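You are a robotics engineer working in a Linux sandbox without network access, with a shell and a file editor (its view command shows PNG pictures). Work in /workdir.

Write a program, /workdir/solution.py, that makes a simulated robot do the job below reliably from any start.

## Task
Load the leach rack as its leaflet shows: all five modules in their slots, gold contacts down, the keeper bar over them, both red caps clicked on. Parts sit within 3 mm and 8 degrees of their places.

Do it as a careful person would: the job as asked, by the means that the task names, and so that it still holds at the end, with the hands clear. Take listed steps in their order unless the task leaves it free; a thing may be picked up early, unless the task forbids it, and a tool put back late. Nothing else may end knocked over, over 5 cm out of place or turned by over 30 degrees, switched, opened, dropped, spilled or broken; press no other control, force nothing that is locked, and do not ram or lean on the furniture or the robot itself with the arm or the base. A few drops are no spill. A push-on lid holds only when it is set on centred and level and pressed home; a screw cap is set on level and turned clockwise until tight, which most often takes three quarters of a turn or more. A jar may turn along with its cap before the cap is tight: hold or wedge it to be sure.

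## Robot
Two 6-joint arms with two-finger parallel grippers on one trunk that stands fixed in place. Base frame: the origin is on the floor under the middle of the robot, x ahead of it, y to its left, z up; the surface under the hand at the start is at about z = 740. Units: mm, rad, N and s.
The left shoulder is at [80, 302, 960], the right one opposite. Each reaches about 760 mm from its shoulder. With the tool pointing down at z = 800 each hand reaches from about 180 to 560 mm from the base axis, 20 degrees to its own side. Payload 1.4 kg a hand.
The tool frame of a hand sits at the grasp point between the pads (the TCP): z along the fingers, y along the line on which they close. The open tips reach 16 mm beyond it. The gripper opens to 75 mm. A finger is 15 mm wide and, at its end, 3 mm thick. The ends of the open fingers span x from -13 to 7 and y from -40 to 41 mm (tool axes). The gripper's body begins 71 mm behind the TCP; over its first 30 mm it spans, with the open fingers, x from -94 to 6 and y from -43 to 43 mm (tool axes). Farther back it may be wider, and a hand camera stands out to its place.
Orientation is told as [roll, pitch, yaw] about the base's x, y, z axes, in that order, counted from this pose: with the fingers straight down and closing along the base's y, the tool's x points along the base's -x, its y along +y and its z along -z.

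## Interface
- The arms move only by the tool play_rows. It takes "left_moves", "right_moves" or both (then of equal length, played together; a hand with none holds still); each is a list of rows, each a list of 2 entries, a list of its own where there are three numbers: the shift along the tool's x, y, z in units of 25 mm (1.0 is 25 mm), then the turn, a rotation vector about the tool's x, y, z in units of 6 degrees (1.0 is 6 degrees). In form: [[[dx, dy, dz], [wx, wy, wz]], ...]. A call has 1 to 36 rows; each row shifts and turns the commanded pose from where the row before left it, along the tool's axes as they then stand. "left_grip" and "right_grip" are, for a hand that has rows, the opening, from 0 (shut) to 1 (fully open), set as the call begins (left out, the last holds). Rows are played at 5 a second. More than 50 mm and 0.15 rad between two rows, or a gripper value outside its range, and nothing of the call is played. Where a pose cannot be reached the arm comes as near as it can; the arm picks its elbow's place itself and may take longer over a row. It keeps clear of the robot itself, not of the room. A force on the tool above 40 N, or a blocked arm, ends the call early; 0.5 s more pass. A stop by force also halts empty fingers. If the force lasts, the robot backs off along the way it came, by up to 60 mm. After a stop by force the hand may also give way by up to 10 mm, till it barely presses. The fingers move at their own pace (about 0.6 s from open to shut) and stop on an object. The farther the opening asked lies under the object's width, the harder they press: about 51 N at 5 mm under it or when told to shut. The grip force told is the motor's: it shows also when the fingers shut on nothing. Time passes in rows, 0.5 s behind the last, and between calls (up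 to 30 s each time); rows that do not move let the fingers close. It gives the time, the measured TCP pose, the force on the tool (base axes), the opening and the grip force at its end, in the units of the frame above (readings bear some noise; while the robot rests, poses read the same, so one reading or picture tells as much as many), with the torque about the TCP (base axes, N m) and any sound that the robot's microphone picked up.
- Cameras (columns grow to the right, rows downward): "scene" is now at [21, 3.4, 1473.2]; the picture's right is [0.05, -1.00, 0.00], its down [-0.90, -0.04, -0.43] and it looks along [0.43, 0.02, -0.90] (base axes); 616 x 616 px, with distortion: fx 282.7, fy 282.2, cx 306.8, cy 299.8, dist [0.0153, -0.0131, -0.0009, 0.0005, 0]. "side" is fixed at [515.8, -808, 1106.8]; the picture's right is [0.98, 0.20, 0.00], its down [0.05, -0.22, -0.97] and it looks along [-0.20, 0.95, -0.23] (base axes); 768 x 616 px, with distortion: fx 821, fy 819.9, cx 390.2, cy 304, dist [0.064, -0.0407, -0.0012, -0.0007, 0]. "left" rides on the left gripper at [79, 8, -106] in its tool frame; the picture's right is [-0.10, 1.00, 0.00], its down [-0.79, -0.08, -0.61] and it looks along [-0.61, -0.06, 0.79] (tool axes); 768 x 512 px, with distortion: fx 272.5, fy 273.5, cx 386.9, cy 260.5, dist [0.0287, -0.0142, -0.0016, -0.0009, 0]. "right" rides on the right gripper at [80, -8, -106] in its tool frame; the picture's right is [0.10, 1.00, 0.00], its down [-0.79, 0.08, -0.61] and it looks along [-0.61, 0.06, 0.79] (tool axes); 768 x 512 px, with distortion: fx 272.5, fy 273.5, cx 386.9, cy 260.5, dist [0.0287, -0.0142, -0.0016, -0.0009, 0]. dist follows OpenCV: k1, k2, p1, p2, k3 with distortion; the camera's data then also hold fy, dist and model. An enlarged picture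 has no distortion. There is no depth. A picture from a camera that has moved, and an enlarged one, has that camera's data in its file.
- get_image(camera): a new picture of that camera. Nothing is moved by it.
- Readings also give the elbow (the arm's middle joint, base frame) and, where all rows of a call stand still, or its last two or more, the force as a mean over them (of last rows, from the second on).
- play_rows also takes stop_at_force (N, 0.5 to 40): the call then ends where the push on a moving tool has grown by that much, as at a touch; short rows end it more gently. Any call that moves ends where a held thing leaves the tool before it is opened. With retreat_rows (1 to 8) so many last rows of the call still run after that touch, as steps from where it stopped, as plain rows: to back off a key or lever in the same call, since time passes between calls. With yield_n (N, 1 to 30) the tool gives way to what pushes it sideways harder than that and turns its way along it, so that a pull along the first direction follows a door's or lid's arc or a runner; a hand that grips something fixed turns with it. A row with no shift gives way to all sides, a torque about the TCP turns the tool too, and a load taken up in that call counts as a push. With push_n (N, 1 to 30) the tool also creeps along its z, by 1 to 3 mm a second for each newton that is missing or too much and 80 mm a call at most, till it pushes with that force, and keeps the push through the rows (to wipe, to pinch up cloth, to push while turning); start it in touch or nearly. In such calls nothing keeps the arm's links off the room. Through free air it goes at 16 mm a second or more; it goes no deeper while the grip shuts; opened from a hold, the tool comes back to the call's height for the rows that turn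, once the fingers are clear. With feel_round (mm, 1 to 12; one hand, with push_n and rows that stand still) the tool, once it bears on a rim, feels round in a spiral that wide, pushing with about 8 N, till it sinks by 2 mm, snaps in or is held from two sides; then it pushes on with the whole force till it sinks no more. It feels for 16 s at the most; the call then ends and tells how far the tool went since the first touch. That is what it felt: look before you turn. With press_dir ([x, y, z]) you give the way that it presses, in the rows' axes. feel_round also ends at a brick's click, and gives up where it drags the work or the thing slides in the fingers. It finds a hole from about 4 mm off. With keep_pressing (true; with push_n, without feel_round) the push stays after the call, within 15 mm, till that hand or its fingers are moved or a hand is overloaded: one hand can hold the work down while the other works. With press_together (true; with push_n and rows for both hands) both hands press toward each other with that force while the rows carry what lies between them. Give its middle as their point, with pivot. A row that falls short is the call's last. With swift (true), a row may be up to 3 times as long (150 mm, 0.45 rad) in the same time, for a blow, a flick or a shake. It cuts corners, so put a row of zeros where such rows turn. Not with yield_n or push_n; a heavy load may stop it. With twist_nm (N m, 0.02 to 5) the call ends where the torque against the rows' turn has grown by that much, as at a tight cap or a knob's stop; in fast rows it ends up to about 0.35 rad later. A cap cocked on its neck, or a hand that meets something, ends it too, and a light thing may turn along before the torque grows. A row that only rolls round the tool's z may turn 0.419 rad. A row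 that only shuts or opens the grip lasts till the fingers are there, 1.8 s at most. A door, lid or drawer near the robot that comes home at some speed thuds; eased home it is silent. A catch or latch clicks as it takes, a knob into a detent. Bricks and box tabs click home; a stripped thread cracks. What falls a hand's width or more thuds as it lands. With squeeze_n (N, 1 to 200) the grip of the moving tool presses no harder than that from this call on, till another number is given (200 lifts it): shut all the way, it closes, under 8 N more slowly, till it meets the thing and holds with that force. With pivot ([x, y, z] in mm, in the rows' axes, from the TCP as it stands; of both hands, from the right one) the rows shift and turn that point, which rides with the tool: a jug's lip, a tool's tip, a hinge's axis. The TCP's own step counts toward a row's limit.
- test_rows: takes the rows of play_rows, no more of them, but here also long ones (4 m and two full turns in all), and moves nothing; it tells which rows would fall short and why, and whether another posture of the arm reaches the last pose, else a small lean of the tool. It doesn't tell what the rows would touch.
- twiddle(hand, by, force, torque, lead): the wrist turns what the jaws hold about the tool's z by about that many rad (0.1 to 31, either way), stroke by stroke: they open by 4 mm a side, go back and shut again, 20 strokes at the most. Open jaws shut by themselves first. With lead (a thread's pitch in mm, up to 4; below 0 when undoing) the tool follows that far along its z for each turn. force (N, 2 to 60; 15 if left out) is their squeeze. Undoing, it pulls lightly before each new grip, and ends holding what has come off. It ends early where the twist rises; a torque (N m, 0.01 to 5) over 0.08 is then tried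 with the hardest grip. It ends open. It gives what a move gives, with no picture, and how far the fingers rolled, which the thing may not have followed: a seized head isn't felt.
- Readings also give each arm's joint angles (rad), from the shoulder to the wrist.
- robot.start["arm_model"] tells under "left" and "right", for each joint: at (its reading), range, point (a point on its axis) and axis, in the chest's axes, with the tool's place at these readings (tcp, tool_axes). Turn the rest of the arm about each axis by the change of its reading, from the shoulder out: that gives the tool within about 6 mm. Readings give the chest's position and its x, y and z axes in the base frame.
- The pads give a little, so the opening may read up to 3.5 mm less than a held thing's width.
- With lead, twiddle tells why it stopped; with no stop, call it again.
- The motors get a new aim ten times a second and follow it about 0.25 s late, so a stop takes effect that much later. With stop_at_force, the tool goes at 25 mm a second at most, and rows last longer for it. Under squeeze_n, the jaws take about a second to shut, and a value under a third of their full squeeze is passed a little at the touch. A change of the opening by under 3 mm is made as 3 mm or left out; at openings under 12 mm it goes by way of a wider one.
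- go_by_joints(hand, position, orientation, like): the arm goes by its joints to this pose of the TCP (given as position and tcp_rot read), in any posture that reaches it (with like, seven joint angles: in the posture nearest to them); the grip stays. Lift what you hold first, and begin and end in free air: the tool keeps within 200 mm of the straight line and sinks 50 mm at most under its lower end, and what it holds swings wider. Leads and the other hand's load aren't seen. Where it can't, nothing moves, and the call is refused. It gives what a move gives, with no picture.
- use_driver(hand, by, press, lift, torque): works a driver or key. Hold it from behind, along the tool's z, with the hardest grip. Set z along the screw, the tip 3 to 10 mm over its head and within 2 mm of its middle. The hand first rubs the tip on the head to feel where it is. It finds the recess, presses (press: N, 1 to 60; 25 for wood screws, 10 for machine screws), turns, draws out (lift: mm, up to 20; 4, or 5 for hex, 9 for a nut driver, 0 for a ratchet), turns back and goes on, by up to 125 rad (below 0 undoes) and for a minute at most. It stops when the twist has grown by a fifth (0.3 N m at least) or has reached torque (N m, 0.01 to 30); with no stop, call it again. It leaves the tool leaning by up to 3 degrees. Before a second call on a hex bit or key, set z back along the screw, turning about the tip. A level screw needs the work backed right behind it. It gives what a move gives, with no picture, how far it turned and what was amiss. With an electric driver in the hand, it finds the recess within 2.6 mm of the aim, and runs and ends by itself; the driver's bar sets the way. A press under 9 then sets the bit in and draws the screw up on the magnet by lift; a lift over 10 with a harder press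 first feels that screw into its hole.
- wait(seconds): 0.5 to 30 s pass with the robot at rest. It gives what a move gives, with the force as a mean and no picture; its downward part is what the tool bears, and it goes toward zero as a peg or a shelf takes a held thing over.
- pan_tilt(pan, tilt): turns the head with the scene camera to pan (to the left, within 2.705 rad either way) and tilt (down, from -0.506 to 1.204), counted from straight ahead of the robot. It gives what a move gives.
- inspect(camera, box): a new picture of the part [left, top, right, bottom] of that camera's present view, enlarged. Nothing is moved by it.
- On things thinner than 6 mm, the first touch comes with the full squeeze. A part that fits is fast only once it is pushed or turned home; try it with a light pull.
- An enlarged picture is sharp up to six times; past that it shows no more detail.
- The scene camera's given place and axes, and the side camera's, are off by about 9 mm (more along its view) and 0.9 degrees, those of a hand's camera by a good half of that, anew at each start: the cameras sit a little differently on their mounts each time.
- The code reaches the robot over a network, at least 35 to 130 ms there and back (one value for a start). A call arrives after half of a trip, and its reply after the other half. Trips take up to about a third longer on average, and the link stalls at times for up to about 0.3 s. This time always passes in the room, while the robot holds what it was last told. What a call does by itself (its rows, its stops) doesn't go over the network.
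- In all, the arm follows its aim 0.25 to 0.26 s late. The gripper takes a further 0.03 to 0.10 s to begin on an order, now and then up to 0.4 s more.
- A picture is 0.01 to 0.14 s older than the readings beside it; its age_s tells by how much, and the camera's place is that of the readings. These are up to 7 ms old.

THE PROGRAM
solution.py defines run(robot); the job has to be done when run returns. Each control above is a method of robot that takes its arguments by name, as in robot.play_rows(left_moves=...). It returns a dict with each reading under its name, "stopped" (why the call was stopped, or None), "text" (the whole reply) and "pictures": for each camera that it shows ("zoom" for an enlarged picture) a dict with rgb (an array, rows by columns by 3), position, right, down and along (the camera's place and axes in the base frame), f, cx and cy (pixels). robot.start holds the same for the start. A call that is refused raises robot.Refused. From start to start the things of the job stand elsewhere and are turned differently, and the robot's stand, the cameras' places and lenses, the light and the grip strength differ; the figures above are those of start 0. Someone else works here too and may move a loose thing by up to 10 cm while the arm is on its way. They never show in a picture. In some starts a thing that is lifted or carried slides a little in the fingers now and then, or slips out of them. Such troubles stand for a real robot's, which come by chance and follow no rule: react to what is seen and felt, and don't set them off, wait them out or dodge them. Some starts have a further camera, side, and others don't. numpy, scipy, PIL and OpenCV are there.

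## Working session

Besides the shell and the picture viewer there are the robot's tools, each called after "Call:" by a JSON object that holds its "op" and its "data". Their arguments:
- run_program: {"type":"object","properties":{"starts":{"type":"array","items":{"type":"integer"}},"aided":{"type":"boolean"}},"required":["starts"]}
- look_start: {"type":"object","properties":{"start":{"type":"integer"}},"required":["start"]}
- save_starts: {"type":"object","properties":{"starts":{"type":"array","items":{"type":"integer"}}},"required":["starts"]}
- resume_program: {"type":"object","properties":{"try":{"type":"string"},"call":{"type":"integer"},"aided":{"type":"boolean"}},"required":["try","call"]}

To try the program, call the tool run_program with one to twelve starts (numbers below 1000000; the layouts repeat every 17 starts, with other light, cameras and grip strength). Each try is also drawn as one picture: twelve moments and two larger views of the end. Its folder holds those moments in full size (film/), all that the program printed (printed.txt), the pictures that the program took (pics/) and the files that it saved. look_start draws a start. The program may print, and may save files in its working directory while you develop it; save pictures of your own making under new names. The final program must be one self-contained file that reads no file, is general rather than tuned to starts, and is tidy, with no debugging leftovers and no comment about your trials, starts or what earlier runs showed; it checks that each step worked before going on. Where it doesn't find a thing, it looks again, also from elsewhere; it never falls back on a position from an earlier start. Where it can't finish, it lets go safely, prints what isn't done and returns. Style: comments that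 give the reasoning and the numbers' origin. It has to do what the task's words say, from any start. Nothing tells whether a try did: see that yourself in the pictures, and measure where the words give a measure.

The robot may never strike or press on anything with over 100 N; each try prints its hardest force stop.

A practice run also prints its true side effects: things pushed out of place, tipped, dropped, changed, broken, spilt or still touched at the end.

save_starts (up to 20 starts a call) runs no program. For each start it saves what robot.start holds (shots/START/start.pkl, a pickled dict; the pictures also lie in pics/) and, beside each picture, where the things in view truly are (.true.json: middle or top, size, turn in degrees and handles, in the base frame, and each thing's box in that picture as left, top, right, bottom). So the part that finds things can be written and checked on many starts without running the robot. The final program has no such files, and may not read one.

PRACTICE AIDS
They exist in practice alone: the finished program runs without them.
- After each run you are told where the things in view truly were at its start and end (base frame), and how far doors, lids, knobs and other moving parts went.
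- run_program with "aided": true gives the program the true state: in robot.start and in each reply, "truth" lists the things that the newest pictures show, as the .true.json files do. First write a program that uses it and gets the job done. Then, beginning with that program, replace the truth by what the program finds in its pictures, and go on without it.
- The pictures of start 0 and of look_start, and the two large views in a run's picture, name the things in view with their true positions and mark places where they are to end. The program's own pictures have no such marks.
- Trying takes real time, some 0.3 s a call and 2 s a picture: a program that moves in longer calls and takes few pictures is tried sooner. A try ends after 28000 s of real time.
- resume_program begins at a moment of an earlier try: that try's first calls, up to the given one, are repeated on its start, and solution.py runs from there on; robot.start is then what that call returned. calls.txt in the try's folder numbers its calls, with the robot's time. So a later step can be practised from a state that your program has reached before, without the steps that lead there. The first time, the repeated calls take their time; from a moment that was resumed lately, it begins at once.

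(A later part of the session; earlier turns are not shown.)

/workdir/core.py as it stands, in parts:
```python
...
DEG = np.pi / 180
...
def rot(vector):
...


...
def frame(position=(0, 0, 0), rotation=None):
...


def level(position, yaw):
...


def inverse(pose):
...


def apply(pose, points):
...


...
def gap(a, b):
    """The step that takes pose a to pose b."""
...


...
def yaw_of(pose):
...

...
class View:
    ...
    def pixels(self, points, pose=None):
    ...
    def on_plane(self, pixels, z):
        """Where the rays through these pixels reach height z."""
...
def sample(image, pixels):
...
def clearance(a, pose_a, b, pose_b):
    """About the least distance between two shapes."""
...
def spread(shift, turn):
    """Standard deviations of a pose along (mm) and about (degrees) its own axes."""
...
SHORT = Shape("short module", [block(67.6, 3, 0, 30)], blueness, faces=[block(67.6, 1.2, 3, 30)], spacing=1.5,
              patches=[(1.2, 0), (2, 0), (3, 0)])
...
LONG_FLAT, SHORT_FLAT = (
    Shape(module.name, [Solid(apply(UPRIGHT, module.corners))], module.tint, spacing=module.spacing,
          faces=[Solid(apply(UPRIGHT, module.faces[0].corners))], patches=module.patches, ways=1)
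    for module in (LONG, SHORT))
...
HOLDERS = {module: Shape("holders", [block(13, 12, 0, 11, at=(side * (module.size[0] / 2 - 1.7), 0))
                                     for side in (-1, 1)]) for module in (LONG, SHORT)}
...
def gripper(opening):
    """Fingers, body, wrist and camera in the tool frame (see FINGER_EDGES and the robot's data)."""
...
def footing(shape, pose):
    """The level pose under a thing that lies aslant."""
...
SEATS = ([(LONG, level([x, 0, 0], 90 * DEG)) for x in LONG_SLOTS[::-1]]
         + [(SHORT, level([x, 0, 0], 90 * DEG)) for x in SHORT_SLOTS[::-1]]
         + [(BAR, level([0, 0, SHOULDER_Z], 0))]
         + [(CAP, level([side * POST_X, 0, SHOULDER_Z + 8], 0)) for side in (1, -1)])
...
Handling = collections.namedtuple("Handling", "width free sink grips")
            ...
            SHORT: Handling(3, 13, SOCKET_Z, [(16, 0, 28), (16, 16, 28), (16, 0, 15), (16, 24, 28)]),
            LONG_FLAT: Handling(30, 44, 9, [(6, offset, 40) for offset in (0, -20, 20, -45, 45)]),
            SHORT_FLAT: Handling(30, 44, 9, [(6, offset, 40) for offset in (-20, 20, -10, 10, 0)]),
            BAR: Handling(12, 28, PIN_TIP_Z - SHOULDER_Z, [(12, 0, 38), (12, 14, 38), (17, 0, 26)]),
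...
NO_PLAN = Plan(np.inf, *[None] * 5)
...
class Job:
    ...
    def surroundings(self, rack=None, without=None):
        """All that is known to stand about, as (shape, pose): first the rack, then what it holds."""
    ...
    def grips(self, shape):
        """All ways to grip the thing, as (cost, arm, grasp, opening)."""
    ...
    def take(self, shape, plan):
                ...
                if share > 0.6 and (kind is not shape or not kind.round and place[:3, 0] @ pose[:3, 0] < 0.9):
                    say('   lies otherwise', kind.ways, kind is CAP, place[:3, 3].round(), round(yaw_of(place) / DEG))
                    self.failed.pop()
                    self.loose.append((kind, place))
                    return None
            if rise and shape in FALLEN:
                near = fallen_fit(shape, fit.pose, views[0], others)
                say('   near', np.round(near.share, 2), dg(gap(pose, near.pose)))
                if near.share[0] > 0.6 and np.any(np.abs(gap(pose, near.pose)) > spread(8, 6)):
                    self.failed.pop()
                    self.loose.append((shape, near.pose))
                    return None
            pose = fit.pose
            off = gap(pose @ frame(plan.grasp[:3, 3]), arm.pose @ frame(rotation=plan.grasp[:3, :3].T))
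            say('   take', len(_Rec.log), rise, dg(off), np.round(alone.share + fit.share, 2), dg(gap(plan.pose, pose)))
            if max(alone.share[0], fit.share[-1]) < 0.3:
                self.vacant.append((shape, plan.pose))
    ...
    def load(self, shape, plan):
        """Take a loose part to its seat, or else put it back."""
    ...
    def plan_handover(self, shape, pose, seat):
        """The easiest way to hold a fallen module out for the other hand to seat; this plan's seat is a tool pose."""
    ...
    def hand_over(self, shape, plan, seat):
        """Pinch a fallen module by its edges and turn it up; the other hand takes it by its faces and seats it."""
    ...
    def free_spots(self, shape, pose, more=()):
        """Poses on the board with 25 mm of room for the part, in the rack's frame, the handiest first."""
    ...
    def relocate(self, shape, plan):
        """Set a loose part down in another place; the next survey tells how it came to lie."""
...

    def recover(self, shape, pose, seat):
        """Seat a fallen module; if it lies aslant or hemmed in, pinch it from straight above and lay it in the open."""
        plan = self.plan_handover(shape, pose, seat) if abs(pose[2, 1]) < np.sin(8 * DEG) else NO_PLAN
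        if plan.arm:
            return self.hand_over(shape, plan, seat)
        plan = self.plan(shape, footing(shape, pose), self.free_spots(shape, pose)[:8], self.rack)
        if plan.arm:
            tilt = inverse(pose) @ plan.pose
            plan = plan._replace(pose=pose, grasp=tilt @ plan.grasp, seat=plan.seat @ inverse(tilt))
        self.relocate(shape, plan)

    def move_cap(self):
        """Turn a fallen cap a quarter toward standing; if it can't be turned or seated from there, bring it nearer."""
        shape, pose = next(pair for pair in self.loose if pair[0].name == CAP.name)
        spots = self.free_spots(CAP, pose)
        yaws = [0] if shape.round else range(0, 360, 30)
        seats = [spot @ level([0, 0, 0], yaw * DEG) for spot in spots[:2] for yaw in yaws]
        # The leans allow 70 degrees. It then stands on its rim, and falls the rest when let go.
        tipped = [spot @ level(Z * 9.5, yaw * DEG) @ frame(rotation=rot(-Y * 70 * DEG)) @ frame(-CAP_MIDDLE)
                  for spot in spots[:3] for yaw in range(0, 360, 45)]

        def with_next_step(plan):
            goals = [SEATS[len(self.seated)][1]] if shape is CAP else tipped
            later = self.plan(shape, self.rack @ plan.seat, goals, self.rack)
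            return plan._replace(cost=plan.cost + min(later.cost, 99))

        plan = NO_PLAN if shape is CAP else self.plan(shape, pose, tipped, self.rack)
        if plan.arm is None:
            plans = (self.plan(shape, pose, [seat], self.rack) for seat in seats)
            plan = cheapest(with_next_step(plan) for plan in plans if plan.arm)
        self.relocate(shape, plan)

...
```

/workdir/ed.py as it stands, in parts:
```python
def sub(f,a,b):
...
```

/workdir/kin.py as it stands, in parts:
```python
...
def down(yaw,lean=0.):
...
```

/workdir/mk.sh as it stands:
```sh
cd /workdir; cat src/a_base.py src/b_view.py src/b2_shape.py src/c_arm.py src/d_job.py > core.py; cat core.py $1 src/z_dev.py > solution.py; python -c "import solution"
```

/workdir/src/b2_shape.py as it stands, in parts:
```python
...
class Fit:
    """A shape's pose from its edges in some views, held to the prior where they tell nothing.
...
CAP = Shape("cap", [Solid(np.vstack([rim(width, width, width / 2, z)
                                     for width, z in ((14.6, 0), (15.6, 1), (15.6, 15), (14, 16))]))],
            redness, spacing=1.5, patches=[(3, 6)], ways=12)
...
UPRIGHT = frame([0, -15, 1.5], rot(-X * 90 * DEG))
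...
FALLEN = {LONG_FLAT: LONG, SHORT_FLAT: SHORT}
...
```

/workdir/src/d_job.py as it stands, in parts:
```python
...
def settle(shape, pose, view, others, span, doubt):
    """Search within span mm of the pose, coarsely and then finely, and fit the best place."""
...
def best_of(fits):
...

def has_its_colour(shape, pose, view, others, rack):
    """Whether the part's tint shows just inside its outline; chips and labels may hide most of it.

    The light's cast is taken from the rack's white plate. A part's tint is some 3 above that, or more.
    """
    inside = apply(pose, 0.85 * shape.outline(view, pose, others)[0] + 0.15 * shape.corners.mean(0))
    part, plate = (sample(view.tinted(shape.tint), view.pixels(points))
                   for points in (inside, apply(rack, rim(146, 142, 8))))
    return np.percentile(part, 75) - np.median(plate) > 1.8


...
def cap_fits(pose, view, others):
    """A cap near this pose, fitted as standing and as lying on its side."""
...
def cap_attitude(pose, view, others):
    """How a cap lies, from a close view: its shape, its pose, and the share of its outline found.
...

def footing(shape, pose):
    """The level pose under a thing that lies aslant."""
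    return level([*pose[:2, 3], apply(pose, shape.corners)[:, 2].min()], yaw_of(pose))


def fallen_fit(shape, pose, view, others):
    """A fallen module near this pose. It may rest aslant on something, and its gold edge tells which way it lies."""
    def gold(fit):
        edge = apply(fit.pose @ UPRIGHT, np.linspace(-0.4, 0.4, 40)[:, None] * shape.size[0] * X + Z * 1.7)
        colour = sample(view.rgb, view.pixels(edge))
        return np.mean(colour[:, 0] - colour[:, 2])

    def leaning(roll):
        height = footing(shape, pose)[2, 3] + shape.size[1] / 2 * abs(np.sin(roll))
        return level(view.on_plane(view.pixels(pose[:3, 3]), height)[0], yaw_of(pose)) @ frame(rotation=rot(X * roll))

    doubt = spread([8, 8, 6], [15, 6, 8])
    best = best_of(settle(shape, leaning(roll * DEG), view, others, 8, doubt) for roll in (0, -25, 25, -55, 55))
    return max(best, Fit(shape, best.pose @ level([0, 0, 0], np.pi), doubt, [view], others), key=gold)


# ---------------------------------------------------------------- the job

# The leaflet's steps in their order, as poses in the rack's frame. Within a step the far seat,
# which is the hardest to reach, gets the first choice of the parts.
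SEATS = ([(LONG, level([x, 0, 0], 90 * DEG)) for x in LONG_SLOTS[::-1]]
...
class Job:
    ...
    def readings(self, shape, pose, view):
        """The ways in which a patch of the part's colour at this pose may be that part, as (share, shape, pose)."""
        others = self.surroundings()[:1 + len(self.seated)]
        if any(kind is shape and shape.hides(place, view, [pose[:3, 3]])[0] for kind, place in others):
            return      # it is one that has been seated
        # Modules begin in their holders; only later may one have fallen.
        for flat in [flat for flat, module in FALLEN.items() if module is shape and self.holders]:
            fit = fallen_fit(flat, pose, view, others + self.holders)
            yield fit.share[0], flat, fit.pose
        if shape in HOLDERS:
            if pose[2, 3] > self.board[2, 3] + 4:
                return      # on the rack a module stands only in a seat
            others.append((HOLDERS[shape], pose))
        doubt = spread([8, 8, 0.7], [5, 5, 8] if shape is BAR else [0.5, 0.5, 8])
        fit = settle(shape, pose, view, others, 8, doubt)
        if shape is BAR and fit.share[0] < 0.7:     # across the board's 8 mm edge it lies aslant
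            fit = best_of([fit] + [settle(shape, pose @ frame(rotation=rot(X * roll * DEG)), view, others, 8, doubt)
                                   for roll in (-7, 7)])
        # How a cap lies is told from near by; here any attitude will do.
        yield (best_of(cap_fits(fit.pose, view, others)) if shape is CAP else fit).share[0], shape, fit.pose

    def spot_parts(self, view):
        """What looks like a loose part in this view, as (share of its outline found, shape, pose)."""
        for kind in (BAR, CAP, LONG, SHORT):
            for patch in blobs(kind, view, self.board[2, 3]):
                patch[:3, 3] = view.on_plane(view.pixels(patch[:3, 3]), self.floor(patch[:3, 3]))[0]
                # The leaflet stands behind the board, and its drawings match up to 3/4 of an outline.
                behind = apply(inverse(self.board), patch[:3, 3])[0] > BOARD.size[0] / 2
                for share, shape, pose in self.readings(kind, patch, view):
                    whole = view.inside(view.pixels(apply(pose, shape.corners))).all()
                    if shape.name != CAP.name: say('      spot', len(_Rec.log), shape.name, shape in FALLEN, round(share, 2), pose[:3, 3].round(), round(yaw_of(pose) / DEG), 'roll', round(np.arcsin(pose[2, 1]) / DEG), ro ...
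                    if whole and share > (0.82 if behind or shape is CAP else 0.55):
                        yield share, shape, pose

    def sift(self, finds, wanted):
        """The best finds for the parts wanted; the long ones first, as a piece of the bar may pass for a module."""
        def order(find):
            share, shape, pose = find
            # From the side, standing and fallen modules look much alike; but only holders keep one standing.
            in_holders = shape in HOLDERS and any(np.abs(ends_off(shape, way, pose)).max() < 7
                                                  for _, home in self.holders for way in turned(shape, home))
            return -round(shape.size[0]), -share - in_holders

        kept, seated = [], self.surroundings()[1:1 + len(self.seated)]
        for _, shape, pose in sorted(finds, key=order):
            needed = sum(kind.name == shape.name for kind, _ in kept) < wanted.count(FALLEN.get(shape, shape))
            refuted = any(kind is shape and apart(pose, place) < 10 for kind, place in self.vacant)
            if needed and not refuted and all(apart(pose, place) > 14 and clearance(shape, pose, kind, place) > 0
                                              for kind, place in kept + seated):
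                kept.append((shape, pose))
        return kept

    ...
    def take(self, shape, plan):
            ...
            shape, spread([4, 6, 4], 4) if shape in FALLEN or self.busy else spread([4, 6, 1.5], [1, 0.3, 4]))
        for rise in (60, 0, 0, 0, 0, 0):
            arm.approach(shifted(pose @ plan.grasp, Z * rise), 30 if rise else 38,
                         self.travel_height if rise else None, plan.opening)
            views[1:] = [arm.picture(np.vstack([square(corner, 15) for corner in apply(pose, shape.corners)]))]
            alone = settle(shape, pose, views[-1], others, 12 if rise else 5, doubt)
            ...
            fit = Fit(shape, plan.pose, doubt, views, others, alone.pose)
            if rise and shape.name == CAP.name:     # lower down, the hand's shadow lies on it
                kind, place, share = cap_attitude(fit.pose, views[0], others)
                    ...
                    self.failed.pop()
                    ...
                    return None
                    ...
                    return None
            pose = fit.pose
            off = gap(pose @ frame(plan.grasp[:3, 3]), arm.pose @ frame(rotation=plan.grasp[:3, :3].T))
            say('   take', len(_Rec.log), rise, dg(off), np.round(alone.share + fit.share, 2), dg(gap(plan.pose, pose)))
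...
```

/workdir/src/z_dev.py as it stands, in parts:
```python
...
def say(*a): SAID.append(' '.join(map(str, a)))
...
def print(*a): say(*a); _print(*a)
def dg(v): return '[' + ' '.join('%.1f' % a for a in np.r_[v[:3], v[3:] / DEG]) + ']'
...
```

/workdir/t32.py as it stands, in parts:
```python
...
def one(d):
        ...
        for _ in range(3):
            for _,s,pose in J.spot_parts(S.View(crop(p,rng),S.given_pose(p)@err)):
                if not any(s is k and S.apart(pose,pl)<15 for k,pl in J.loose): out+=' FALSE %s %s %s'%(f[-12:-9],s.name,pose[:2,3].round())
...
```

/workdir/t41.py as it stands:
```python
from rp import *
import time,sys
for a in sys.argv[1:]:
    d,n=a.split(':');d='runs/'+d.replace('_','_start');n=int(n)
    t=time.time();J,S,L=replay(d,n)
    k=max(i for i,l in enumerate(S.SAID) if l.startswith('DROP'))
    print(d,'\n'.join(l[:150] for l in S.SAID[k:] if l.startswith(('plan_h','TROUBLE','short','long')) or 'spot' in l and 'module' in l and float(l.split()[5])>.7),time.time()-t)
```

View /workdir/v/a.png

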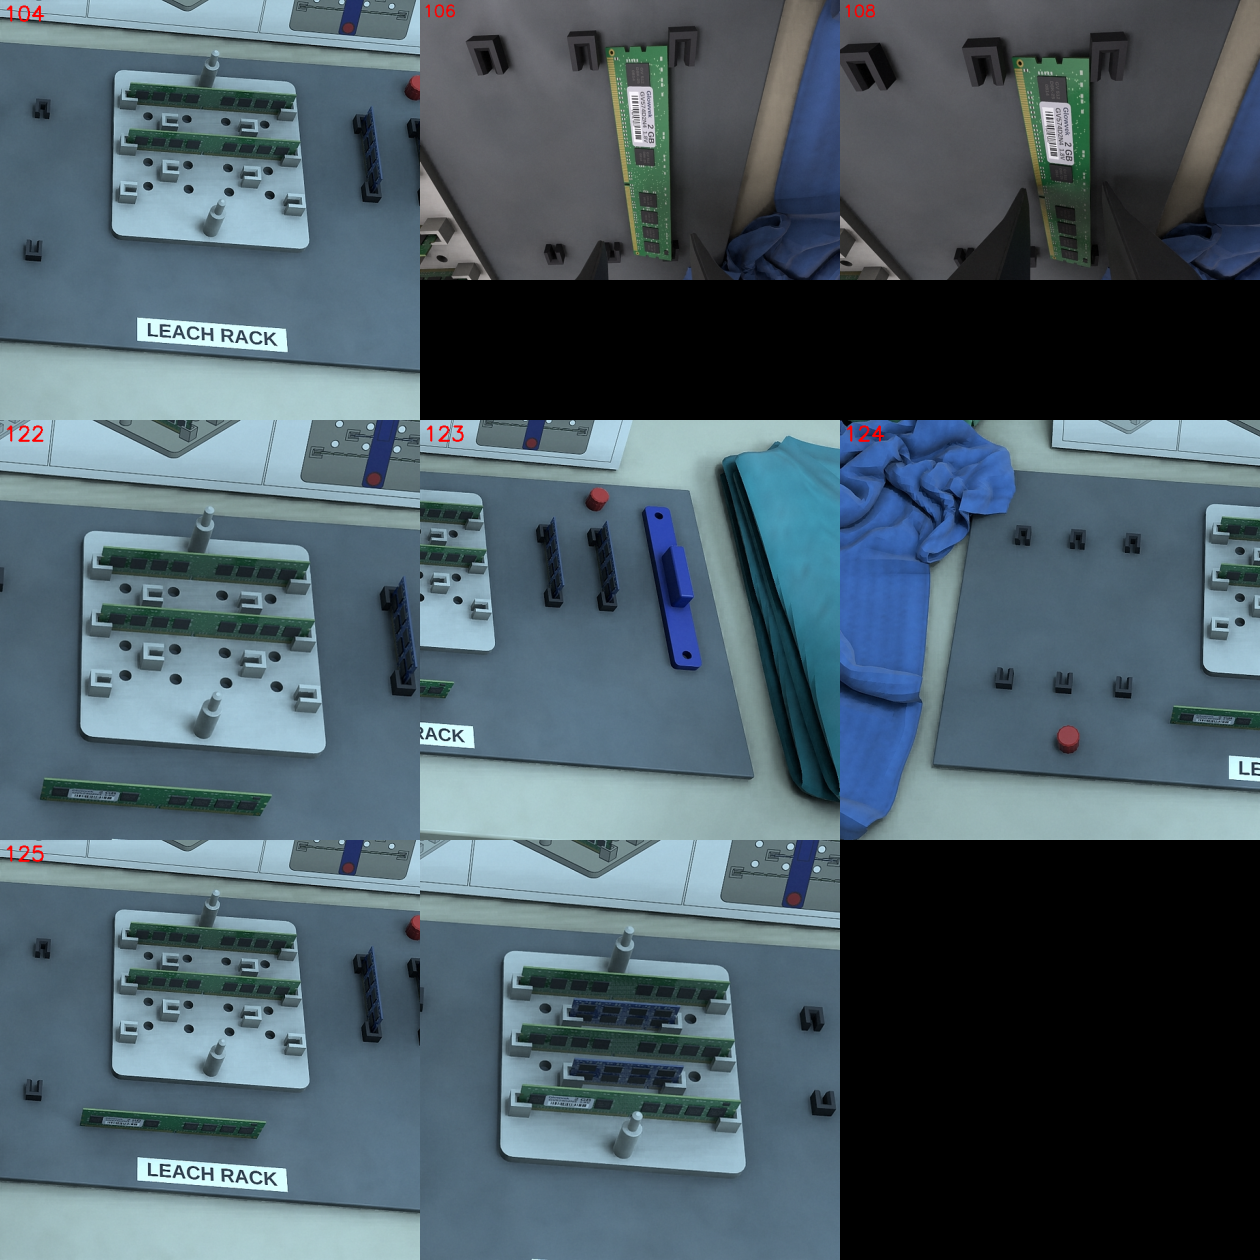

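```bash
cd /workdir && python - <<'EOF'
from ed import sub
sub('d_job.py','''            LONG_FLAT: Handling(30, 44, 9, [(6, offset, 40) for offset in (0, -20, 20, -45, 45)]),
            SHORT_FLAT: Handling(30, 44, 9, [(6, offset, 40) for offset in (-20, 20, -10, 10, 0)]),''',
'''            LONG_FLAT: Handling(30, 44, 12, [(tip, x, 40) for tip in (6, 14) for x in (0, -20, 20, -45, 45)]),
            SHORT_FLAT: Handling(30, 44, 12, [(tip, x, 40) for tip in (6, 14) for x in (-20, 20, -10, 10, 0)]),''')
sub('d_job.py','''near.share[0] > 0.6 and np.any(np.abs(gap(pose, near.pose)) > spread(8, 6)):''','''near.share[0] > 0.6 and np.linalg.norm(gap(pose, near.pose)[3:]) > 20 * DEG:''')
s=open('src/d_job.py').read()
a=s.index('    def recover(');b=s.index('    def move_cap(self):')
s=s[:a]+'''    def recover(self, shape, pose, seat):
        """Seat a fallen module; if it lies aslant or hemmed in, pinch it from straight above and lay it in the open."""
        plan = self.plan_handover(shape, pose, seat) if pose[2, 2] > np.cos(8 * DEG) else NO_PLAN
        if plan.arm:
            return self.hand_over(shape, plan, seat)
        # It may swing upright between the pads, contacts up or down. Let go at a slant, it falls flat either way.
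        slant = frame(Z * 12, rot(-X * np.sign(pose[2, 1]) * 25 * DEG))
        spots = [spot @ slant for spot in self.free_spots(shape, pose)[:8]]
        plan = self.plan(shape, footing(shape, pose), spots, self.rack)
        if plan.arm:
            tilt = inverse(pose) @ plan.pose
            plan = plan._replace(pose=pose, grasp=tilt @ plan.grasp, seat=plan.seat @ inverse(tilt))
        self.relocate(shape, plan)

'''+s[b:]
open('src/d_job.py','w').write(s)
EOF
sh mk.sh e_drop.py
cat > t43.py <<'EOF'
import sys,pickle,time,numpy as np
from core import *
import core;core.say=lambda *a:0
st=pickle.load(open('shots/0/start.pkl','rb'))
class R: start=st
J=Job(R);J.rack=level([455,-37,756],0);J.board=level([425,-37,748],0);J.seated=SEATS[:4]
J.holders=[(HOLDERS[SHORT],level([465,y,748],0)) for y in (-167,-212)]
pose=level([466,-176,756],-136*DEG)@frame(rotation=rot(Y*12*DEG)@rot(X*-29*DEG));J.loose=[(SHORT_FLAT,pose)]
J.relocate=lambda shape,plan:print(plan.cost,plan.grasp is not None and (inverse(footing(shape,pose))@pose@plan.grasp)[:3,3])
t=time.time();J.recover(SHORT_FLAT,pose,SEATS[4][1]);print(time.time()-t)
print(footing(SHORT_FLAT,pose)[:3,3])
for cost,arm,grasp,opening in J.grips(SHORT_FLAT):
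    if arm.side=='right' and abs(cost-round(cost/.3)*.3)<1e-6:
        g=footing(SHORT_FLAT,pose)@grasp;print(grasp[:3,3].round(),[round(clearance(gripper(opening),g,*t),1) for t in [*J.surroundings()[5:],*J.ground]])
EOF
python t43.py
```

```text
2.8927786777199866 [-6.33786628e+00  2.31102731e-15  3.06166696e+01]
1.5112435817718506
[ 466.         -176.          741.85935435]
[16.  0. 23.] [np.float64(4.0), np.float64(-1.8), np.float64(12.1), np.float64(-0.1), np.float64(7.9)]
[-16.   0.  23.] [np.float64(4.1), np.float64(-2.4), np.float64(13.2), np.float64(-0.1), np.float64(7.9)]
[-24.   0.  23.] [np.float64(4.6), np.float64(-2.6), np.float64(15.7), np.float64(-0.1), np.float64(7.9)]
[24. -0. 23.] [np.float64(4.7), np.float64(-1.0), np.float64(12.6), np.float64(-0.1), np.float64(7.9)]
[ 6.  0. 23.] [np.float64(4.1), np.float64(-0.6), np.float64(11.7), np.float64(-0.1), np.float64(7.9)]
[-6.  0. 23.] [np.float64(4.1), np.float64(3.1), np.float64(10.4), np.float64(-0.1), np.float64(7.9)]
[-14.   0.  23.] [np.float64(4.5), np.float64(3.6), np.float64(12.0), np.float64(-0.1), np.float64(7.9)]
[14. -0. 23.] [np.float64(4.4), np.float64(-2.0), np.float64(12.2), np.float64(-0.1), np.float64(7.9)]
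[-4.  0. 23.] [np.float64(4.3), np.float64(3.3), np.float64(12.1), np.float64(-0.1), np.float64(7.9)]
[ 4. -0. 23.] [np.float64(4.4), np.float64(2.3), np.float64(12.6), np.float64(-0.1), np.float64(7.9)]
[16.  0. 31.] [np.float64(5.2), np.float64(-0.7), np.float64(13.6), np.float64(7.9), np.float64(15.9)]
[-16.   0.  31.] [np.float64(4.3), np.float64(-0.3), np.float64(14.7), np.float64(7.9), np.float64(15.9)]
[-24.   0.  31.] [np.float64(4.0), np.float64(-1.6), np.float64(17.6), np.float64(7.9), np.float64(15.9)]
[24. -0. 31.] [np.float64(5.2), np.float64(-0.6), np.float64(14.3), np.float64(7.9), np.float64(15.9)]
[ 6.  0. 31.] [np.float64(5.3), np.float64(0.6), np.float64(11.7), np.float64(7.9), np.float64(15.9)]
[-6.  0. 31.] [np.float64(5.4), np.float64(5.1), np.float64(12.3), np.float64(7.9), np.float64(15.9)]
[-14.   0.  31.] [np.float64(4.2), np.float64(3.6), np.float64(13.6), np.float64(7.9), np.float64(15.9)]
[14. -0. 31.] [np.float64(5.1), np.float64(-1.4), np.float64(12.2), np.float64(7.9), np.float64(15.9)]
[-4.  0. 31.] [np.float64(5.3), np.float64(5.6), np.float64(12.1), np.float64(7.9), np.float64(15.9)]
[ 4. -0. 31.] [np.float64(5.7), np.float64(4.0), np.float64(12.6), np.float64(7.9), np.float64(15.9)]
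```

```bash
cd /workdir && python - <<'EOF'
s=open('src/d_job.py').read()
a=s.index('def fallen_fit(');b=s.index('# ---------------------------------------------------------------- the job')
s=s[:a]+'''def fallen_fit(shape, pose, view, others):
    """The pose of a fallen module near this one, and the share of its outline found. It may lean on something."""
    def resting(tilted):
        """One view tells the distance poorly, so the lowest corner is kept at the height given."""
        height = tilted[2, 3] - footing(shape, tilted)[2, 3] + footing(shape, pose)[2, 3]
        return frame(view.on_plane(view.pixels(tilted[:3, 3]), height)[0], tilted[:3, :3])

    def gold(fit):
        edge = apply(fit.pose @ UPRIGHT, np.linspace(-0.4, 0.4, 40)[:, None] * shape.size[0] * X + Z * 1.7)
        colour = sample(view.rgb, view.pixels(edge))
        return np.mean(colour[:, 0] - colour[:, 2])

    doubt, flat = spread([8, 8, 6], [15, 6, 8]), level(pose[:3, 3], yaw_of(pose))
    best = best_of(settle(shape, resting(flat @ frame(rotation=rot(X * roll * DEG))), view, others, 8, doubt)
                   for roll in (0, -25, 25, -55, 55))
    best = max(best, Fit(shape, best.pose @ level([0, 0, 0], np.pi), doubt, [view], others), key=gold)
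    return resting(best.pose), best.share[0]


'''+s[b:]
open('src/d_job.py','w').write(s)
from ed import sub
sub('d_job.py','''            fit = fallen_fit(flat, pose, view, others + self.holders)
            yield fit.share[0], flat, fit.pose
''','''            place, share = fallen_fit(flat, pose, view, others + self.holders)
            yield share, flat, place
''')
s=open('src/d_job.py').read()
a=s.index('            if rise and shape.name == CAP.name:');b=s.index('            pose = fit.pose\n            off = gap(')
print(s[a:b])
s=s[:a]+'''            # How it lies is judged from up here; lower down, the hand's shadow is on it.
            if rise and (shape.name == CAP.name or shape in FALLEN):
                kind, place, share = (fallen_attitude(shape, fit.pose, views[0], others) if shape in FALLEN
                                      else cap_attitude(fit.pose, views[0], others))
                say('   near', round(share, 2), dg(gap(pose, place))) if shape in FALLEN else 0
                if share > 0.6 and (kind is not shape or not kind.round and np.linalg.norm(gap(pose, place)[3:]) > 0.4):
                    say('   lies otherwise', kind.ways, kind is CAP, place[:3, 3].round(), round(yaw_of(place) / DEG))
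                    self.failed.pop()
                    self.loose.append((kind, place))
                    return None
'''+s[b:]
s=s.replace('def fallen_fit(','def fallen_attitude(').replace('return resting(best.pose), best.share[0]','return shape, resting(best.pose), best.share[0]')
s=s.replace('''"""The pose of a fallen module near this one, and the share of its outline found. It may lean on something."""''','''"""How a fallen module near this pose lies, told as for a cap. It may lean, and its gold edge shows which way round."""''')
open('src/d_job.py','w').write(s)
EOF
grep -n "fallen_fit\|cap_attitude\|readings(\|spot_parts\|in finds\|share, shape" src/d_job.py
```

```text
            if rise and shape.name == CAP.name:     # lower down, the hand's shadow lies on it
                kind, place, share = cap_attitude(fit.pose, views[0], others)
                if share > 0.6 and (kind is not shape or not kind.round and place[:3, 0] @ pose[:3, 0] < 0.9):
                    say('   lies otherwise', kind.ways, kind is CAP, place[:3, 3].round(), round(yaw_of(place) / DEG))
                    self.failed.pop()
                    self.loose.append((kind, place))
                    return None
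            if rise and shape in FALLEN:
                near = fallen_fit(shape, fit.pose, views[0], others)
                say('   near', np.round(near.share, 2), dg(gap(pose, near.pose)))
                if near.share[0] > 0.6 and np.linalg.norm(gap(pose, near.pose)[3:]) > 20 * DEG:
                    self.failed.pop()
                    self.loose.append((shape, near.pose))
                    return None

79:def cap_attitude(pose, view, others):
336:    def readings(self, shape, pose, view):
337:        """The ways in which a patch of the part's colour at this pose may be that part, as (share, shape, pose)."""
343:            place, share = fallen_fit(flat, pose, view, others + self.holders)
357:    def spot_parts(self, view):
364:                for share, shape, pose in self.readings(kind, patch, view):
368:                        yield share, shape, pose
373:            share, shape, pose = find
408:            finds += self.spot_parts(view)
522:                                      else cap_attitude(fit.pose, views[0], others))
```

```bash
cd /workdir && python - <<'EOF'
from ed import sub
sub('d_job.py','''may be that part, as (share, shape, pose)."""''','''may be that part, as (shape, pose, share)."""''')
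sub('d_job.py','''            place, share = fallen_fit(flat, pose, view, others + self.holders)
            yield share, flat, place
''','''            yield fallen_attitude(flat, pose, view, others + self.holders)
''')
sub('d_job.py','''        yield (best_of(cap_fits(fit.pose, view, others)) if shape is CAP else fit).share[0], shape, fit.pose''','''        yield shape, fit.pose, (best_of(cap_fits(fit.pose, view, others)) if shape is CAP else fit).share[0]''')
sub('d_job.py','''as (share of its outline found, shape, pose)."""''','''as (shape, pose, share of its outline found)."""''')
sub('d_job.py','for share, shape, pose in self.readings(','for shape, pose, share in self.readings(')
sub('d_job.py','yield share, shape, pose','yield shape, pose, share')
sub('d_job.py','share, shape, pose = find','shape, pose, share = find')
sub('d_job.py','for _, shape, pose in sorted(finds, key=order):','for shape, pose, _ in sorted(finds, key=order):')
sub('d_job.py','''                if share > 0.6 and (kind is not shape or not kind.round and np.linalg.norm(gap(pose, place)[3:]) > 0.4):''','''                turn = 0 if kind.round else np.linalg.norm(gap(pose, place)[3:])
                if share > 0.6 and (kind is not shape or turn > 25 * DEG):''')
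sub('d_job.py','''    """How a fallen module near this pose lies, told as for a cap. It may lean, and its gold edge shows which way round."""''','''    """The same for a fallen module. It may lean on something, and its gold edge tells which way round it lies."""''')
EOF
python - <<'EOF'
s=open('/workdir/src/d_job.py').read()
a=s.index('def footing(');b=s.index('def fallen_attitude(')
f=s[a:b];s=s[:a]+s[b:]
s=s.replace('def has_its_colour(',f+'def has_its_colour(')
open('/workdir/src/d_job.py','w').write(s)
EOF
sh mk.sh e_drop.py; sed -i 's/for _,s,pose in J.spot_parts/for s,pose,_ in J.spot_parts/' t32.py; sh final.sh; awk 'length>120' final.py; timeout 500 python t41.py 039_920:187
```

```text
Trying again: dropped.
Trying again: dropped.
runs/039_start920 TROUBLE 182 dropped
      spot 185 short module True 0.95 [ 462. -175.  762.] -136 roll -29 -12
      spot 185 short module False 0.77 [ 461. -176.  748.] 37 roll 0 0
short module right 1.7 [ 462. -175.  762.] lean 0 [-7.9 -3.5  6.2] 40 yaws -136 -175 1 48.1058087348938
```

Call:
{"op": "run_program", "data": {"starts": [915,920,921,922,923,924,925,926]}}

```text
start 915: the program ran to its end; ended at 385 s after 218 calls; force stops 0; side effects: none; picture: runs/040_start915/film.png
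truly, at the start (base frame, mm): scrap module middle [440.0, 5.0, 764.0], turned 0.0 degrees; laptop scrap module middle [480.0, -260.0, 763.0], turned 0.0 degrees; scrap module middle [440.0, 50.0, 764.0], turned 0.0 degrees; laptop scrap module middle [480.0, -305.0, 763.0], turned 0.0 degrees; scrap module middle [440.0, 95.0, 764.0], turned 0.0 degrees; keeper bar middle [470.0, -362.0, 762.0], turned -90.0 degrees; post cap middle [329.0, 43.0, 757.0], turned -137.0 degrees; post cap middle [551.0, -309.0, 756.0], turned -28.0 degrees; folded scrub top middle [459.0, -574.0, 769.0], turned -89.0 degrees; folded scrub top middle [476.0, -569.0, 749.0], turned -91.0 degrees; blue scrub top middle [470.0, 335.0, 758.0], its own corners (two of the hem, then the upper outer ends) [[387.0, 531.0, 742.0], [254.0, 180.0, 741.0], [563.0, 114.0, 741.0], [531.0, 613.0, 747.0]], the middle of its top edge [585.0, 335.0, 752.0], 38% lying open; rack kit board middle [440.0, -130.0, 749.0], turned -90.0 degrees; leach rack middle [470.0, -130.0, 776.0], turned -90.0 degrees
truly, at the end (base frame, mm): scrap module middle [514.0, -131.0, 771.0], turned 90.0 degrees; laptop scrap module middle [485.0, -234.0, 750.0], turned 19.0 degrees; scrap module middle [470.0, -130.0, 771.0], turned 90.0 degrees; laptop scrap module middle [492.0, -130.0, 771.0], turned 90.0 degrees; scrap module middle [426.0, -131.0, 771.0], turned 90.0 degrees; keeper bar middle [470.0, -362.0, 762.0], turned -90.0 degrees; post cap middle [329.0, 43.0, 757.0], turned -137.0 degrees; post cap middle [551.0, -309.0, 756.0], turned -28.0 degrees; folded scrub top middle [459.0, -574.0, 769.0], turned -89.0 degrees; blue scrub top middle [470.0, 335.0, 758.0], its own corners (two of the hem, then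 the upper outer ends) [[387.0, 531.0, 742.0], [254.0, 180.0, 741.0], [563.0, 114.0, 741.0], [531.0, 613.0, 747.0]], the middle of its top edge [585.0, 335.0, 752.0], 38% lying open; folded scrub top middle [476.0, -569.0, 749.0], turned -91.0 degrees; rack kit board middle [440.0, -130.0, 749.0], turned -90.0 degrees; leach rack middle [470.0, -130.0, 776.0], turned -90.0 degrees
Trying again: dropped.
Trying again: dropped.
Trying again: the fingers missed the short module.
Trying again: the fingers missed the short module.
Trying again: the fingers missed the short module.
Trying again: the fingers missed the short module.
Trying again: the fingers missed the short module.
Trying again: the short module is not where it was.
Not finished: the short module is not where it was. Not in place: 1 x short module, 1 x keeper bar, 2 x cap

start 920: the program ran to its end; ended at 418 s after 216 calls; force stops 0; side effects: none; picture: runs/040_start920/film.png
truly, at the start (base frame, mm): scrap module middle [440.0, 105.0, 764.0], turned 0.0 degrees; laptop scrap module middle [480.0, -160.0, 763.0], turned 0.0 degrees; scrap module middle [440.0, 150.0, 764.0], turned 0.0 degrees; laptop scrap module middle [480.0, -205.0, 763.0], turned 0.0 degrees; scrap module middle [440.0, 195.0, 764.0], turned 0.0 degrees; keeper bar middle [470.0, -262.0, 762.0], turned -90.0 degrees; post cap middle [355.0, 33.0, 757.0], turned 178.0 degrees; post cap middle [321.0, -119.0, 756.0], turned 122.0 degrees; rack kit board middle [440.0, -30.0, 749.0], turned -90.0 degrees; leach rack middle [470.0, -30.0, 776.0], turned -90.0 degrees; blue scrub top middle [470.0, 435.0, 758.0], its own corners (two of the hem, then the upper outer ends) [[387.0, 631.0, 742.0],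 [254.0, 280.0, 741.0], [563.0, 214.0, 741.0], [531.0, 713.0, 747.0]], the middle of its top edge [585.0, 436.0, 752.0], 38% lying open
truly, at the end (base frame, mm): scrap module middle [514.0, -30.0, 771.0], turned 90.0 degrees; laptop scrap module middle [492.0, -30.0, 771.0], turned 90.0 degrees; scrap module middle [470.0, -31.0, 771.0], turned -90.0 degrees; laptop scrap module middle [448.0, -30.0, 771.0], turned -90.0 degrees; scrap module middle [426.0, -30.0, 771.0], turned -90.0 degrees; keeper bar middle [470.0, -262.0, 762.0], turned -90.0 degrees; post cap middle [355.0, 33.0, 757.0], turned 178.0 degrees; post cap middle [321.0, -119.0, 756.0], turned 122.0 degrees; folded scrub top middle [459.0, -474.0, 769.0], turned -89.0 degrees; folded scrub top middle [476.0, -469.0, 749.0], turned -91.0 degrees; blue scrub top middle [470.0, 435.0, 758.0], its own corners (two of the hem, then the upper outer ends) [[387.0, 631.0, 742.0], [254.0, 280.0, 741.0], [563.0, 214.0, 741.0], [531.0, 713.0, 747.0]], the middle of its top edge [585.0, 436.0, 752.0], 38% lying open
Trying again: dropped.
Trying again: dropped.
Trying again: the short module is not where it was.
END enough

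start 921: the program ran to its end; ended at 333 s after 176 calls; force stops 0; side effects: none; picture: runs/040_start921/film.png
truly, at the start (base frame, mm): scrap module middle [540.0, 155.0, 764.0], turned 0.0 degrees; laptop scrap module middle [580.0, -110.0, 763.0], turned 0.0 degrees; scrap module middle [540.0, 200.0, 764.0], turned 0.0 degrees; laptop scrap module middle [580.0, -155.0, 763.0], turned 0.0 degrees; scrap module middle [540.0, 245.0, 764.0], turned 0.0 degrees; keeper bar middle [462.0, -157.0, 762.0], turned -50.0 degrees; post cap middle [424.0, -73.0, 756.0], turned 140.0 degrees; post cap middle [669.0, -88.0, 756.0], turned -89.0 degrees; folded scrub top middle [559.0, -424.0, 769.0], turned -89.0 degrees; folded scrub top middle [576.0, -419.0, 749.0], turned -91.0 degrees; rack kit board middle [540.0, 20.0, 749.0], turned -90.0 degrees; blue scrub top middle [570.0, 485.0, 758.0], its own corners (two of the hem, then the upper outer ends) [[487.0, 681.0, 742.0], [354.0, 330.0, 741.0], [663.0, 264.0, 741.0], [631.0, 763.0, 747.0]], the middle of its top edge [685.0, 485.0, 752.0], 38% lying open; leach rack middle [570.0, 20.0, 776.0], turned -90.0 degrees
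truly, at the end (base frame, mm): scrap module middle [555.0, 24.0, 771.0], turned -90.0 degrees; laptop scrap module middle [533.0, 23.0, 771.0], turned 90.0 degrees; scrap module middle [467.0, 23.0, 771.0], turned -90.0 degrees; laptop scrap module middle [489.0, 23.0, 771.0], turned -90.0 degrees; scrap module middle [511.0, 23.0, 771.0], turned -90.0 degrees; keeper bar middle [462.0, -157.0, 762.0], turned -50.0 degrees; post cap middle [424.0, -73.0, 756.0], turned 140.0 degrees; post cap middle [669.0, -88.0, 756.0], turned -89.0 degrees; folded scrub top middle [559.0, -424.0, 769.0], turned -89.0 degrees; blue scrub top middle [570.0, 485.0, 758.0], its own corners (two of the hem, then the upper outer ends) [[487.0, 681.0, 742.0], [354.0, 330.0, 741.0], [663.0, 264.0, 741.0], [631.0, 763.0, 747.0]], the middle of its top edge [685.0, 485.0, 752.0], 38% lying open; folded scrub top middle [576.0, -419.0, 749.0], turned -91.0 degrees
Trying again: dropped.
Trying again: dropped.
END enough

start 922: the program ran to its end; ended at 575 s after 295 calls; force stops 0; side effects: none; picture: runs/040_start922/film.png
truly, at the start (base frame, mm): scrap module middle [440.0, 155.0, 764.0], turned 0.0 degrees; laptop scrap module middle [480.0, -110.0, 763.0], turned 0.0 degrees; scrap module middle [440.0, 200.0, 764.0], turned 0.0 degrees; laptop scrap module middle [480.0, -155.0, 763.0], turned 0.0 degrees; scrap module middle [440.0, 245.0, 764.0], turned 0.0 degrees; keeper bar middle [440.0, -208.0, 762.0], turned 86.0 degrees; post cap middle [402.0, -157.0, 756.0], turned 174.0 degrees; post cap middle [308.0, -21.0, 756.0], turned 44.0 degrees; folded scrub top middle [459.0, -424.0, 769.0], turned -89.0 degrees; folded scrub top middle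 [476.0, -419.0, 749.0], turned -91.0 degrees; rack kit board middle [440.0, 20.0, 749.0], turned -90.0 degrees; leach rack middle [470.0, 20.0, 776.0], turned -90.0 degrees; blue scrub top middle [470.0, 485.0, 758.0], its own corners (two of the hem, then the upper outer ends) [[387.0, 681.0, 742.0], [254.0, 330.0, 741.0], [562.0, 264.0, 741.0], [531.0, 763.0, 747.0]], the middle of its top edge [585.0, 486.0, 752.0], 38% lying open
truly, at the end (base frame, mm): scrap module middle [514.0, 20.0, 772.0], turned -90.0 degrees; laptop scrap module middle [492.0, 20.0, 772.0], turned 90.0 degrees; scrap module middle [426.0, 20.0, 772.0], turned -90.0 degrees; laptop scrap module middle [448.0, 21.0, 772.0], turned 90.0 degrees; scrap module middle [470.0, 20.0, 772.0], turned -90.0 degrees; keeper bar middle [440.0, -208.0, 762.0], turned 86.0 degrees; post cap middle [402.0, -157.0, 756.0], turned 174.0 degrees; post cap middle [308.0, -21.0, 757.0], turned 44.0 degrees; folded scrub top middle [459.0, -424.0, 769.0], turned -89.0 degrees; folded scrub top middle [476.0, -419.0, 749.0], turned -91.0 degrees; blue scrub top middle [470.0, 485.0, 758.0], its own corners (two of the hem, then the upper outer ends) [[387.0, 681.0, 742.0], [254.0, 330.0, 741.0], [562.0, 264.0, 740.0], [531.0, 763.0, 747.0]], the middle of its top edge [585.0, 486.0, 752.0], 38% lying open
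Trying again: dropped.
Trying again: the long module is not where it was.
Trying again: dropped.
Trying again: the fingers missed the short module.
END enough

start 923: the program ran to its end; ended at 395 s after 209 calls; force stops 0; side effects: none; picture: runs/040_start923/film.png
truly, at the start (base frame, mm): scrap module middle [490.0, 55.0, 764.0], turned 0.0 degrees; laptop scrap module middle [530.0, -210.0, 763.0], turned 0.0 degrees; scrap module middle [490.0, 100.0, 764.0], turned 0.0 degrees; laptop scrap module middle [530.0, -255.0, 763.0], turned 0.0 degrees; scrap module middle [490.0, 145.0, 764.0], turned 0.0 degrees; keeper bar middle [520.0, -312.0, 762.0], turned -90.0 degrees; post cap middle [361.0, -302.0, 756.0], turned -145.0 degrees; post cap middle [414.0, -37.0, 757.0], turned 154.0 degrees; rack kit board middle [490.0, -80.0, 749.0], turned -90.0 degrees; leach rack middle [520.0, -80.0, 776.0], turned -90.0 degrees; blue scrub top middle [520.0, 385.0, 758.0], its own corners (two of the hem, then the upper outer ends) [[437.0, 581.0, 742.0], [304.0, 230.0, 741.0], [613.0, 164.0, 741.0], [581.0, 663.0, 747.0]], the middle of its top edge [635.0, 386.0, 752.0], 38% lying open
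truly, at the end (base frame, mm): scrap module middle [564.0, -80.0, 771.0], turned 90.0 degrees; laptop scrap module middle [542.0, -80.0, 771.0], turned 90.0 degrees; scrap module middle [520.0, -80.0, 771.0], turned 90.0 degrees; laptop scrap module middle [498.0, -80.0, 771.0], turned 90.0 degrees; scrap module middle [476.0, -80.0, 771.0], turned -90.0 degrees; keeper bar middle [520.0, -312.0, 762.0], turned -90.0 degrees; post cap middle [361.0, -302.0, 756.0], turned -145.0 degrees; post cap middle [414.0, -37.0, 757.0], turned 154.0 degrees; blue scrub top middle [520.0, 385.0, 758.0], its own corners (two of the hem, then the upper outer ends) [[437.0, 581.0, 742.0], [304.0, 230.0, 741.0], [612.0, 165.0, 741.0], [581.0, 663.0, 747.0]], the middle of its top edge [635.0, 386.0, 752.0], 38% lying open; folded scrub top middle [509.0, -524.0, 769.0], turned -89.0 degrees; folded scrub top middle [526.0, -519.0, 749.0], turned -91.0 degrees
Trying again: dropped.
Trying again: dropped.
END enough

start 924: the program ran to its end; ended at 376 s after 197 calls; force stops 0; side effects: none; picture: runs/040_start924/film.png
truly, at the start (base frame, mm): scrap module middle [390.0, 55.0, 764.0], turned 0.0 degrees; laptop scrap module middle [430.0, -210.0, 763.0], turned 0.0 degrees; scrap module middle [390.0, 100.0, 764.0], turned 0.0 degrees; laptop scrap module middle [430.0, -255.0, 763.0], turned 0.0 degrees; scrap module middle [390.0, 145.0, 764.0], turned 0.0 degrees; keeper bar middle [420.0, -312.0, 762.0], turned -90.0 degrees; post cap middle [307.0, -83.0, 756.0], turned -99.0 degrees; post cap middle [492.0, 23.0, 757.0], turned 171.0 degrees; rack kit board middle [390.0, -80.0, 749.0], turned -90.0 degrees; leach rack middle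 [420.0, -80.0, 776.0], turned -90.0 degrees; blue scrub top middle [420.0, 385.0, 758.0], its own corners (two of the hem, then the upper outer ends) [[337.0, 581.0, 742.0], [204.0, 230.0, 741.0], [513.0, 164.0, 741.0], [481.0, 663.0, 747.0]], the middle of its top edge [535.0, 385.0, 752.0], 38% lying open; leach rack leaflet middle [691.0, -43.0, 873.0], turned -91.0 degrees; green scrub top middle [667.0, 404.0, 757.0], its own corners (two of the hem, then the upper outer ends) [[889.0, 212.0, 742.0], [825.0, 588.0, 742.0], [562.0, 677.0, 747.0], [575.0, 200.0, 744.0]], the middle of its top edge [552.0, 414.0, 742.0], 37% lying open
truly, at the end (base frame, mm): scrap module middle [463.0, -80.0, 771.0], turned 90.0 degrees; laptop scrap module middle [441.0, -80.0, 771.0], turned 90.0 degrees; scrap module middle [375.0, -81.0, 771.0], turned -90.0 degrees; laptop scrap module middle [397.0, -81.0, 771.0], turned 90.0 degrees; scrap module middle [419.0, -80.0, 771.0], turned -90.0 degrees; keeper bar middle [420.0, -312.0, 762.0], turned -90.0 degrees; post cap middle [306.0, -83.0, 756.0], turned -98.0 degrees; post cap middle [491.0, 24.0, 757.0], turned 172.0 degrees; folded scrub top middle [409.0, -524.0, 769.0], turned -89.0 degrees; folded scrub top middle [426.0, -519.0, 749.0], turned -91.0 degrees; blue scrub top middle [420.0, 385.0, 758.0], its own corners (two of the hem, then the upper outer ends) [[337.0, 581.0, 742.0], [204.0, 230.0, 741.0], [513.0, 164.0, 741.0], [481.0, 663.0, 747.0]], the middle of its top edge [535.0, 385.0, 752.0], 38% lying open; rack kit board middle [389.0, -80.0, 749.0], turned -90.0 degrees; leach rack middle [419.0, -80.0, 776.0], turned -90.0 degrees
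Trying again: dropped.
Trying again: dropped.
END enough

start 925: the program ran to its end; ended at 540 s after 384 calls; force stops 0; side effects: scrub pile was pushed out of place; picture: runs/040_start925/film.png
truly, at the start (base frame, mm): scrap module middle [390.0, 55.0, 764.0], turned 0.0 degrees; laptop scrap module middle [430.0, -210.0, 763.0], turned 0.0 degrees; scrap module middle [390.0, 100.0, 764.0], turned 0.0 degrees; laptop scrap module middle [430.0, -255.0, 763.0], turned 0.0 degrees; scrap module middle [390.0, 145.0, 764.0], turned 0.0 degrees; keeper bar middle [420.0, -312.0, 762.0], turned -90.0 degrees; post cap middle [512.0, 20.0, 757.0], turned 178.0 degrees; post cap middle [305.0, 2.0, 757.0], turned 110.0 degrees; rack kit board middle [390.0, -80.0, 749.0], turned -90.0 degrees; leach rack middle [420.0, -80.0, 776.0], turned -90.0 degrees; blue scrub top middle [420.0, 385.0, 758.0], its own corners (two of the hem, then the upper outer ends) [[337.0, 581.0, 742.0], [204.0, 230.0, 741.0], [513.0, 164.0, 741.0], [481.0, 663.0, 747.0]], the middle of its top edge [535.0, 385.0, 752.0], 38% lying open; leach rack leaflet middle [641.0, -70.0, 873.0], turned -89.0 degrees
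truly, at the end (base frame, mm): scrap module middle [417.0, -108.0, 771.0], turned 81.0 degrees; laptop scrap module middle [339.0, -259.0, 758.0], turned 66.0 degrees; scrap module middle [330.0, -94.0, 771.0], turned 81.0 degrees; laptop scrap module middle [396.0, -105.0, 771.0], turned 81.0 degrees; scrap module middle [373.0, -101.0, 771.0], turned -99.0 degrees; keeper bar middle [334.0, -326.0, 762.0], turned -99.0 degrees; post cap middle [481.0, -16.0, 757.0], turned 170.0 degrees; post cap middle [277.0, -4.0, 757.0], turned 102.0 degrees; blue scrub top middle [420.0, 383.0, 757.0], its own corners (two of the hem, then the upper outer ends) [[337.0, 581.0, 742.0], [204.0, 230.0, 741.0], [501.0, 124.0, 740.0], [481.0, 663.0, 747.0]], the middle of its top edge [535.0, 384.0, 752.0], 39% lying open; folded scrub top middle [426.0, -535.0, 749.0], turned -93.0 degrees; folded scrub top middle [399.0, -632.0, 769.0], turned -100.0 degrees; leach rack middle [374.0, -101.0, 776.0], turned -99.0 degrees; rack kit board middle [344.0, -98.0, 749.0], turned -99.0 degrees; green scrub top middle [667.0, 404.0, 757.0], its own corners (two of the hem, then the upper outer ends) [[889.0, 212.0, 742.0], [825.0, 588.0, 742.0], [562.0, 677.0, 747.0], [575.0, 199.0, 744.0]], the middle of its top edge [552.0, 414.0, 742.0], 37% lying open
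Trying again: dropped.
Trying again: dropped.
Trying again: the short module is not where it was.
  [stopped] 254 play_rows stopped in row 18 (right hand): the held thing left the tool; the commanded pose is now the measured one
Trying again: the rack is not to be seen.
Trying again: the rack is not to be seen.
Trying again: the rack is not to be seen.
Trying again: the rack is not to be seen.
Trying again: the rack is not to be seen.
Not finished: the rack is not to be seen. Not in place: 1 x short module, 1 x keeper bar, 2 x cap

start 926: the program ran to its end; ended at 310 s after 167 calls; force stops 0; side effects: none; picture: runs/040_start926/film.png
truly, at the start (base frame, mm): scrap module middle [440.0, 205.0, 764.0], turned 0.0 degrees; laptop scrap module middle [480.0, -60.0, 763.0], turned 0.0 degrees; scrap module middle [440.0, 250.0, 764.0], turned 0.0 degrees; laptop scrap module middle [480.0, -105.0, 763.0], turned 0.0 degrees; scrap module middle [440.0, 295.0, 764.0], turned 0.0 degrees; keeper bar middle [303.0, 108.0, 762.0], turned -139.0 degrees; post cap middle [539.0, 208.0, 757.0], turned 136.0 degrees; post cap middle [565.0, -58.0, 756.0], turned 44.0 degrees; folded scrub top middle [459.0, -374.0, 769.0], turned -89.0 degrees; folded scrub top middle [476.0, -369.0, 749.0], turned -91.0 degrees; rack kit board middle [440.0, 70.0, 749.0], turned -90.0 degrees; leach rack middle [470.0, 70.0, 776.0], turned -90.0 degrees; blue scrub top middle [470.0, 535.0, 758.0], its own corners (two of the hem, then the upper outer ends) [[387.0, 731.0, 742.0], [254.0, 380.0, 741.0], [563.0, 314.0, 741.0], [531.0, 813.0, 747.0]], the middle of its top edge [585.0, 535.0, 752.0], 38% lying open
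truly, at the end (base frame, mm): scrap module middle [514.0, 70.0, 771.0], turned -90.0 degrees; laptop scrap module middle [492.0, 71.0, 771.0], turned -90.0 degrees; scrap module middle [470.0, 70.0, 771.0], turned -90.0 degrees; laptop scrap module middle [448.0, 69.0, 771.0], turned 90.0 degrees; scrap module middle [426.0, 70.0, 771.0], turned -90.0 degrees; keeper bar middle [303.0, 108.0, 762.0], turned -139.0 degrees; post cap middle [539.0, 208.0, 757.0], turned 136.0 degrees; post cap middle [565.0, -58.0, 756.0], turned 44.0 degrees; folded scrub top middle [459.0, -374.0, 769.0], turned -89.0 degrees; blue scrub top middle [470.0, 535.0, 758.0], its own corners (two of the hem, then the upper outer ends) [[387.0, 731.0, 742.0], [254.0, 380.0, 741.0], [563.0, 314.0, 741.0], [531.0, 813.0, 747.0]], the middle of its top edge [585.0, 535.0, 752.0], 38% lying open; folded scrub top middle [476.0, -369.0, 749.0], turned -91.0 degrees
Trying again: dropped.
Trying again: dropped.
END enough
```

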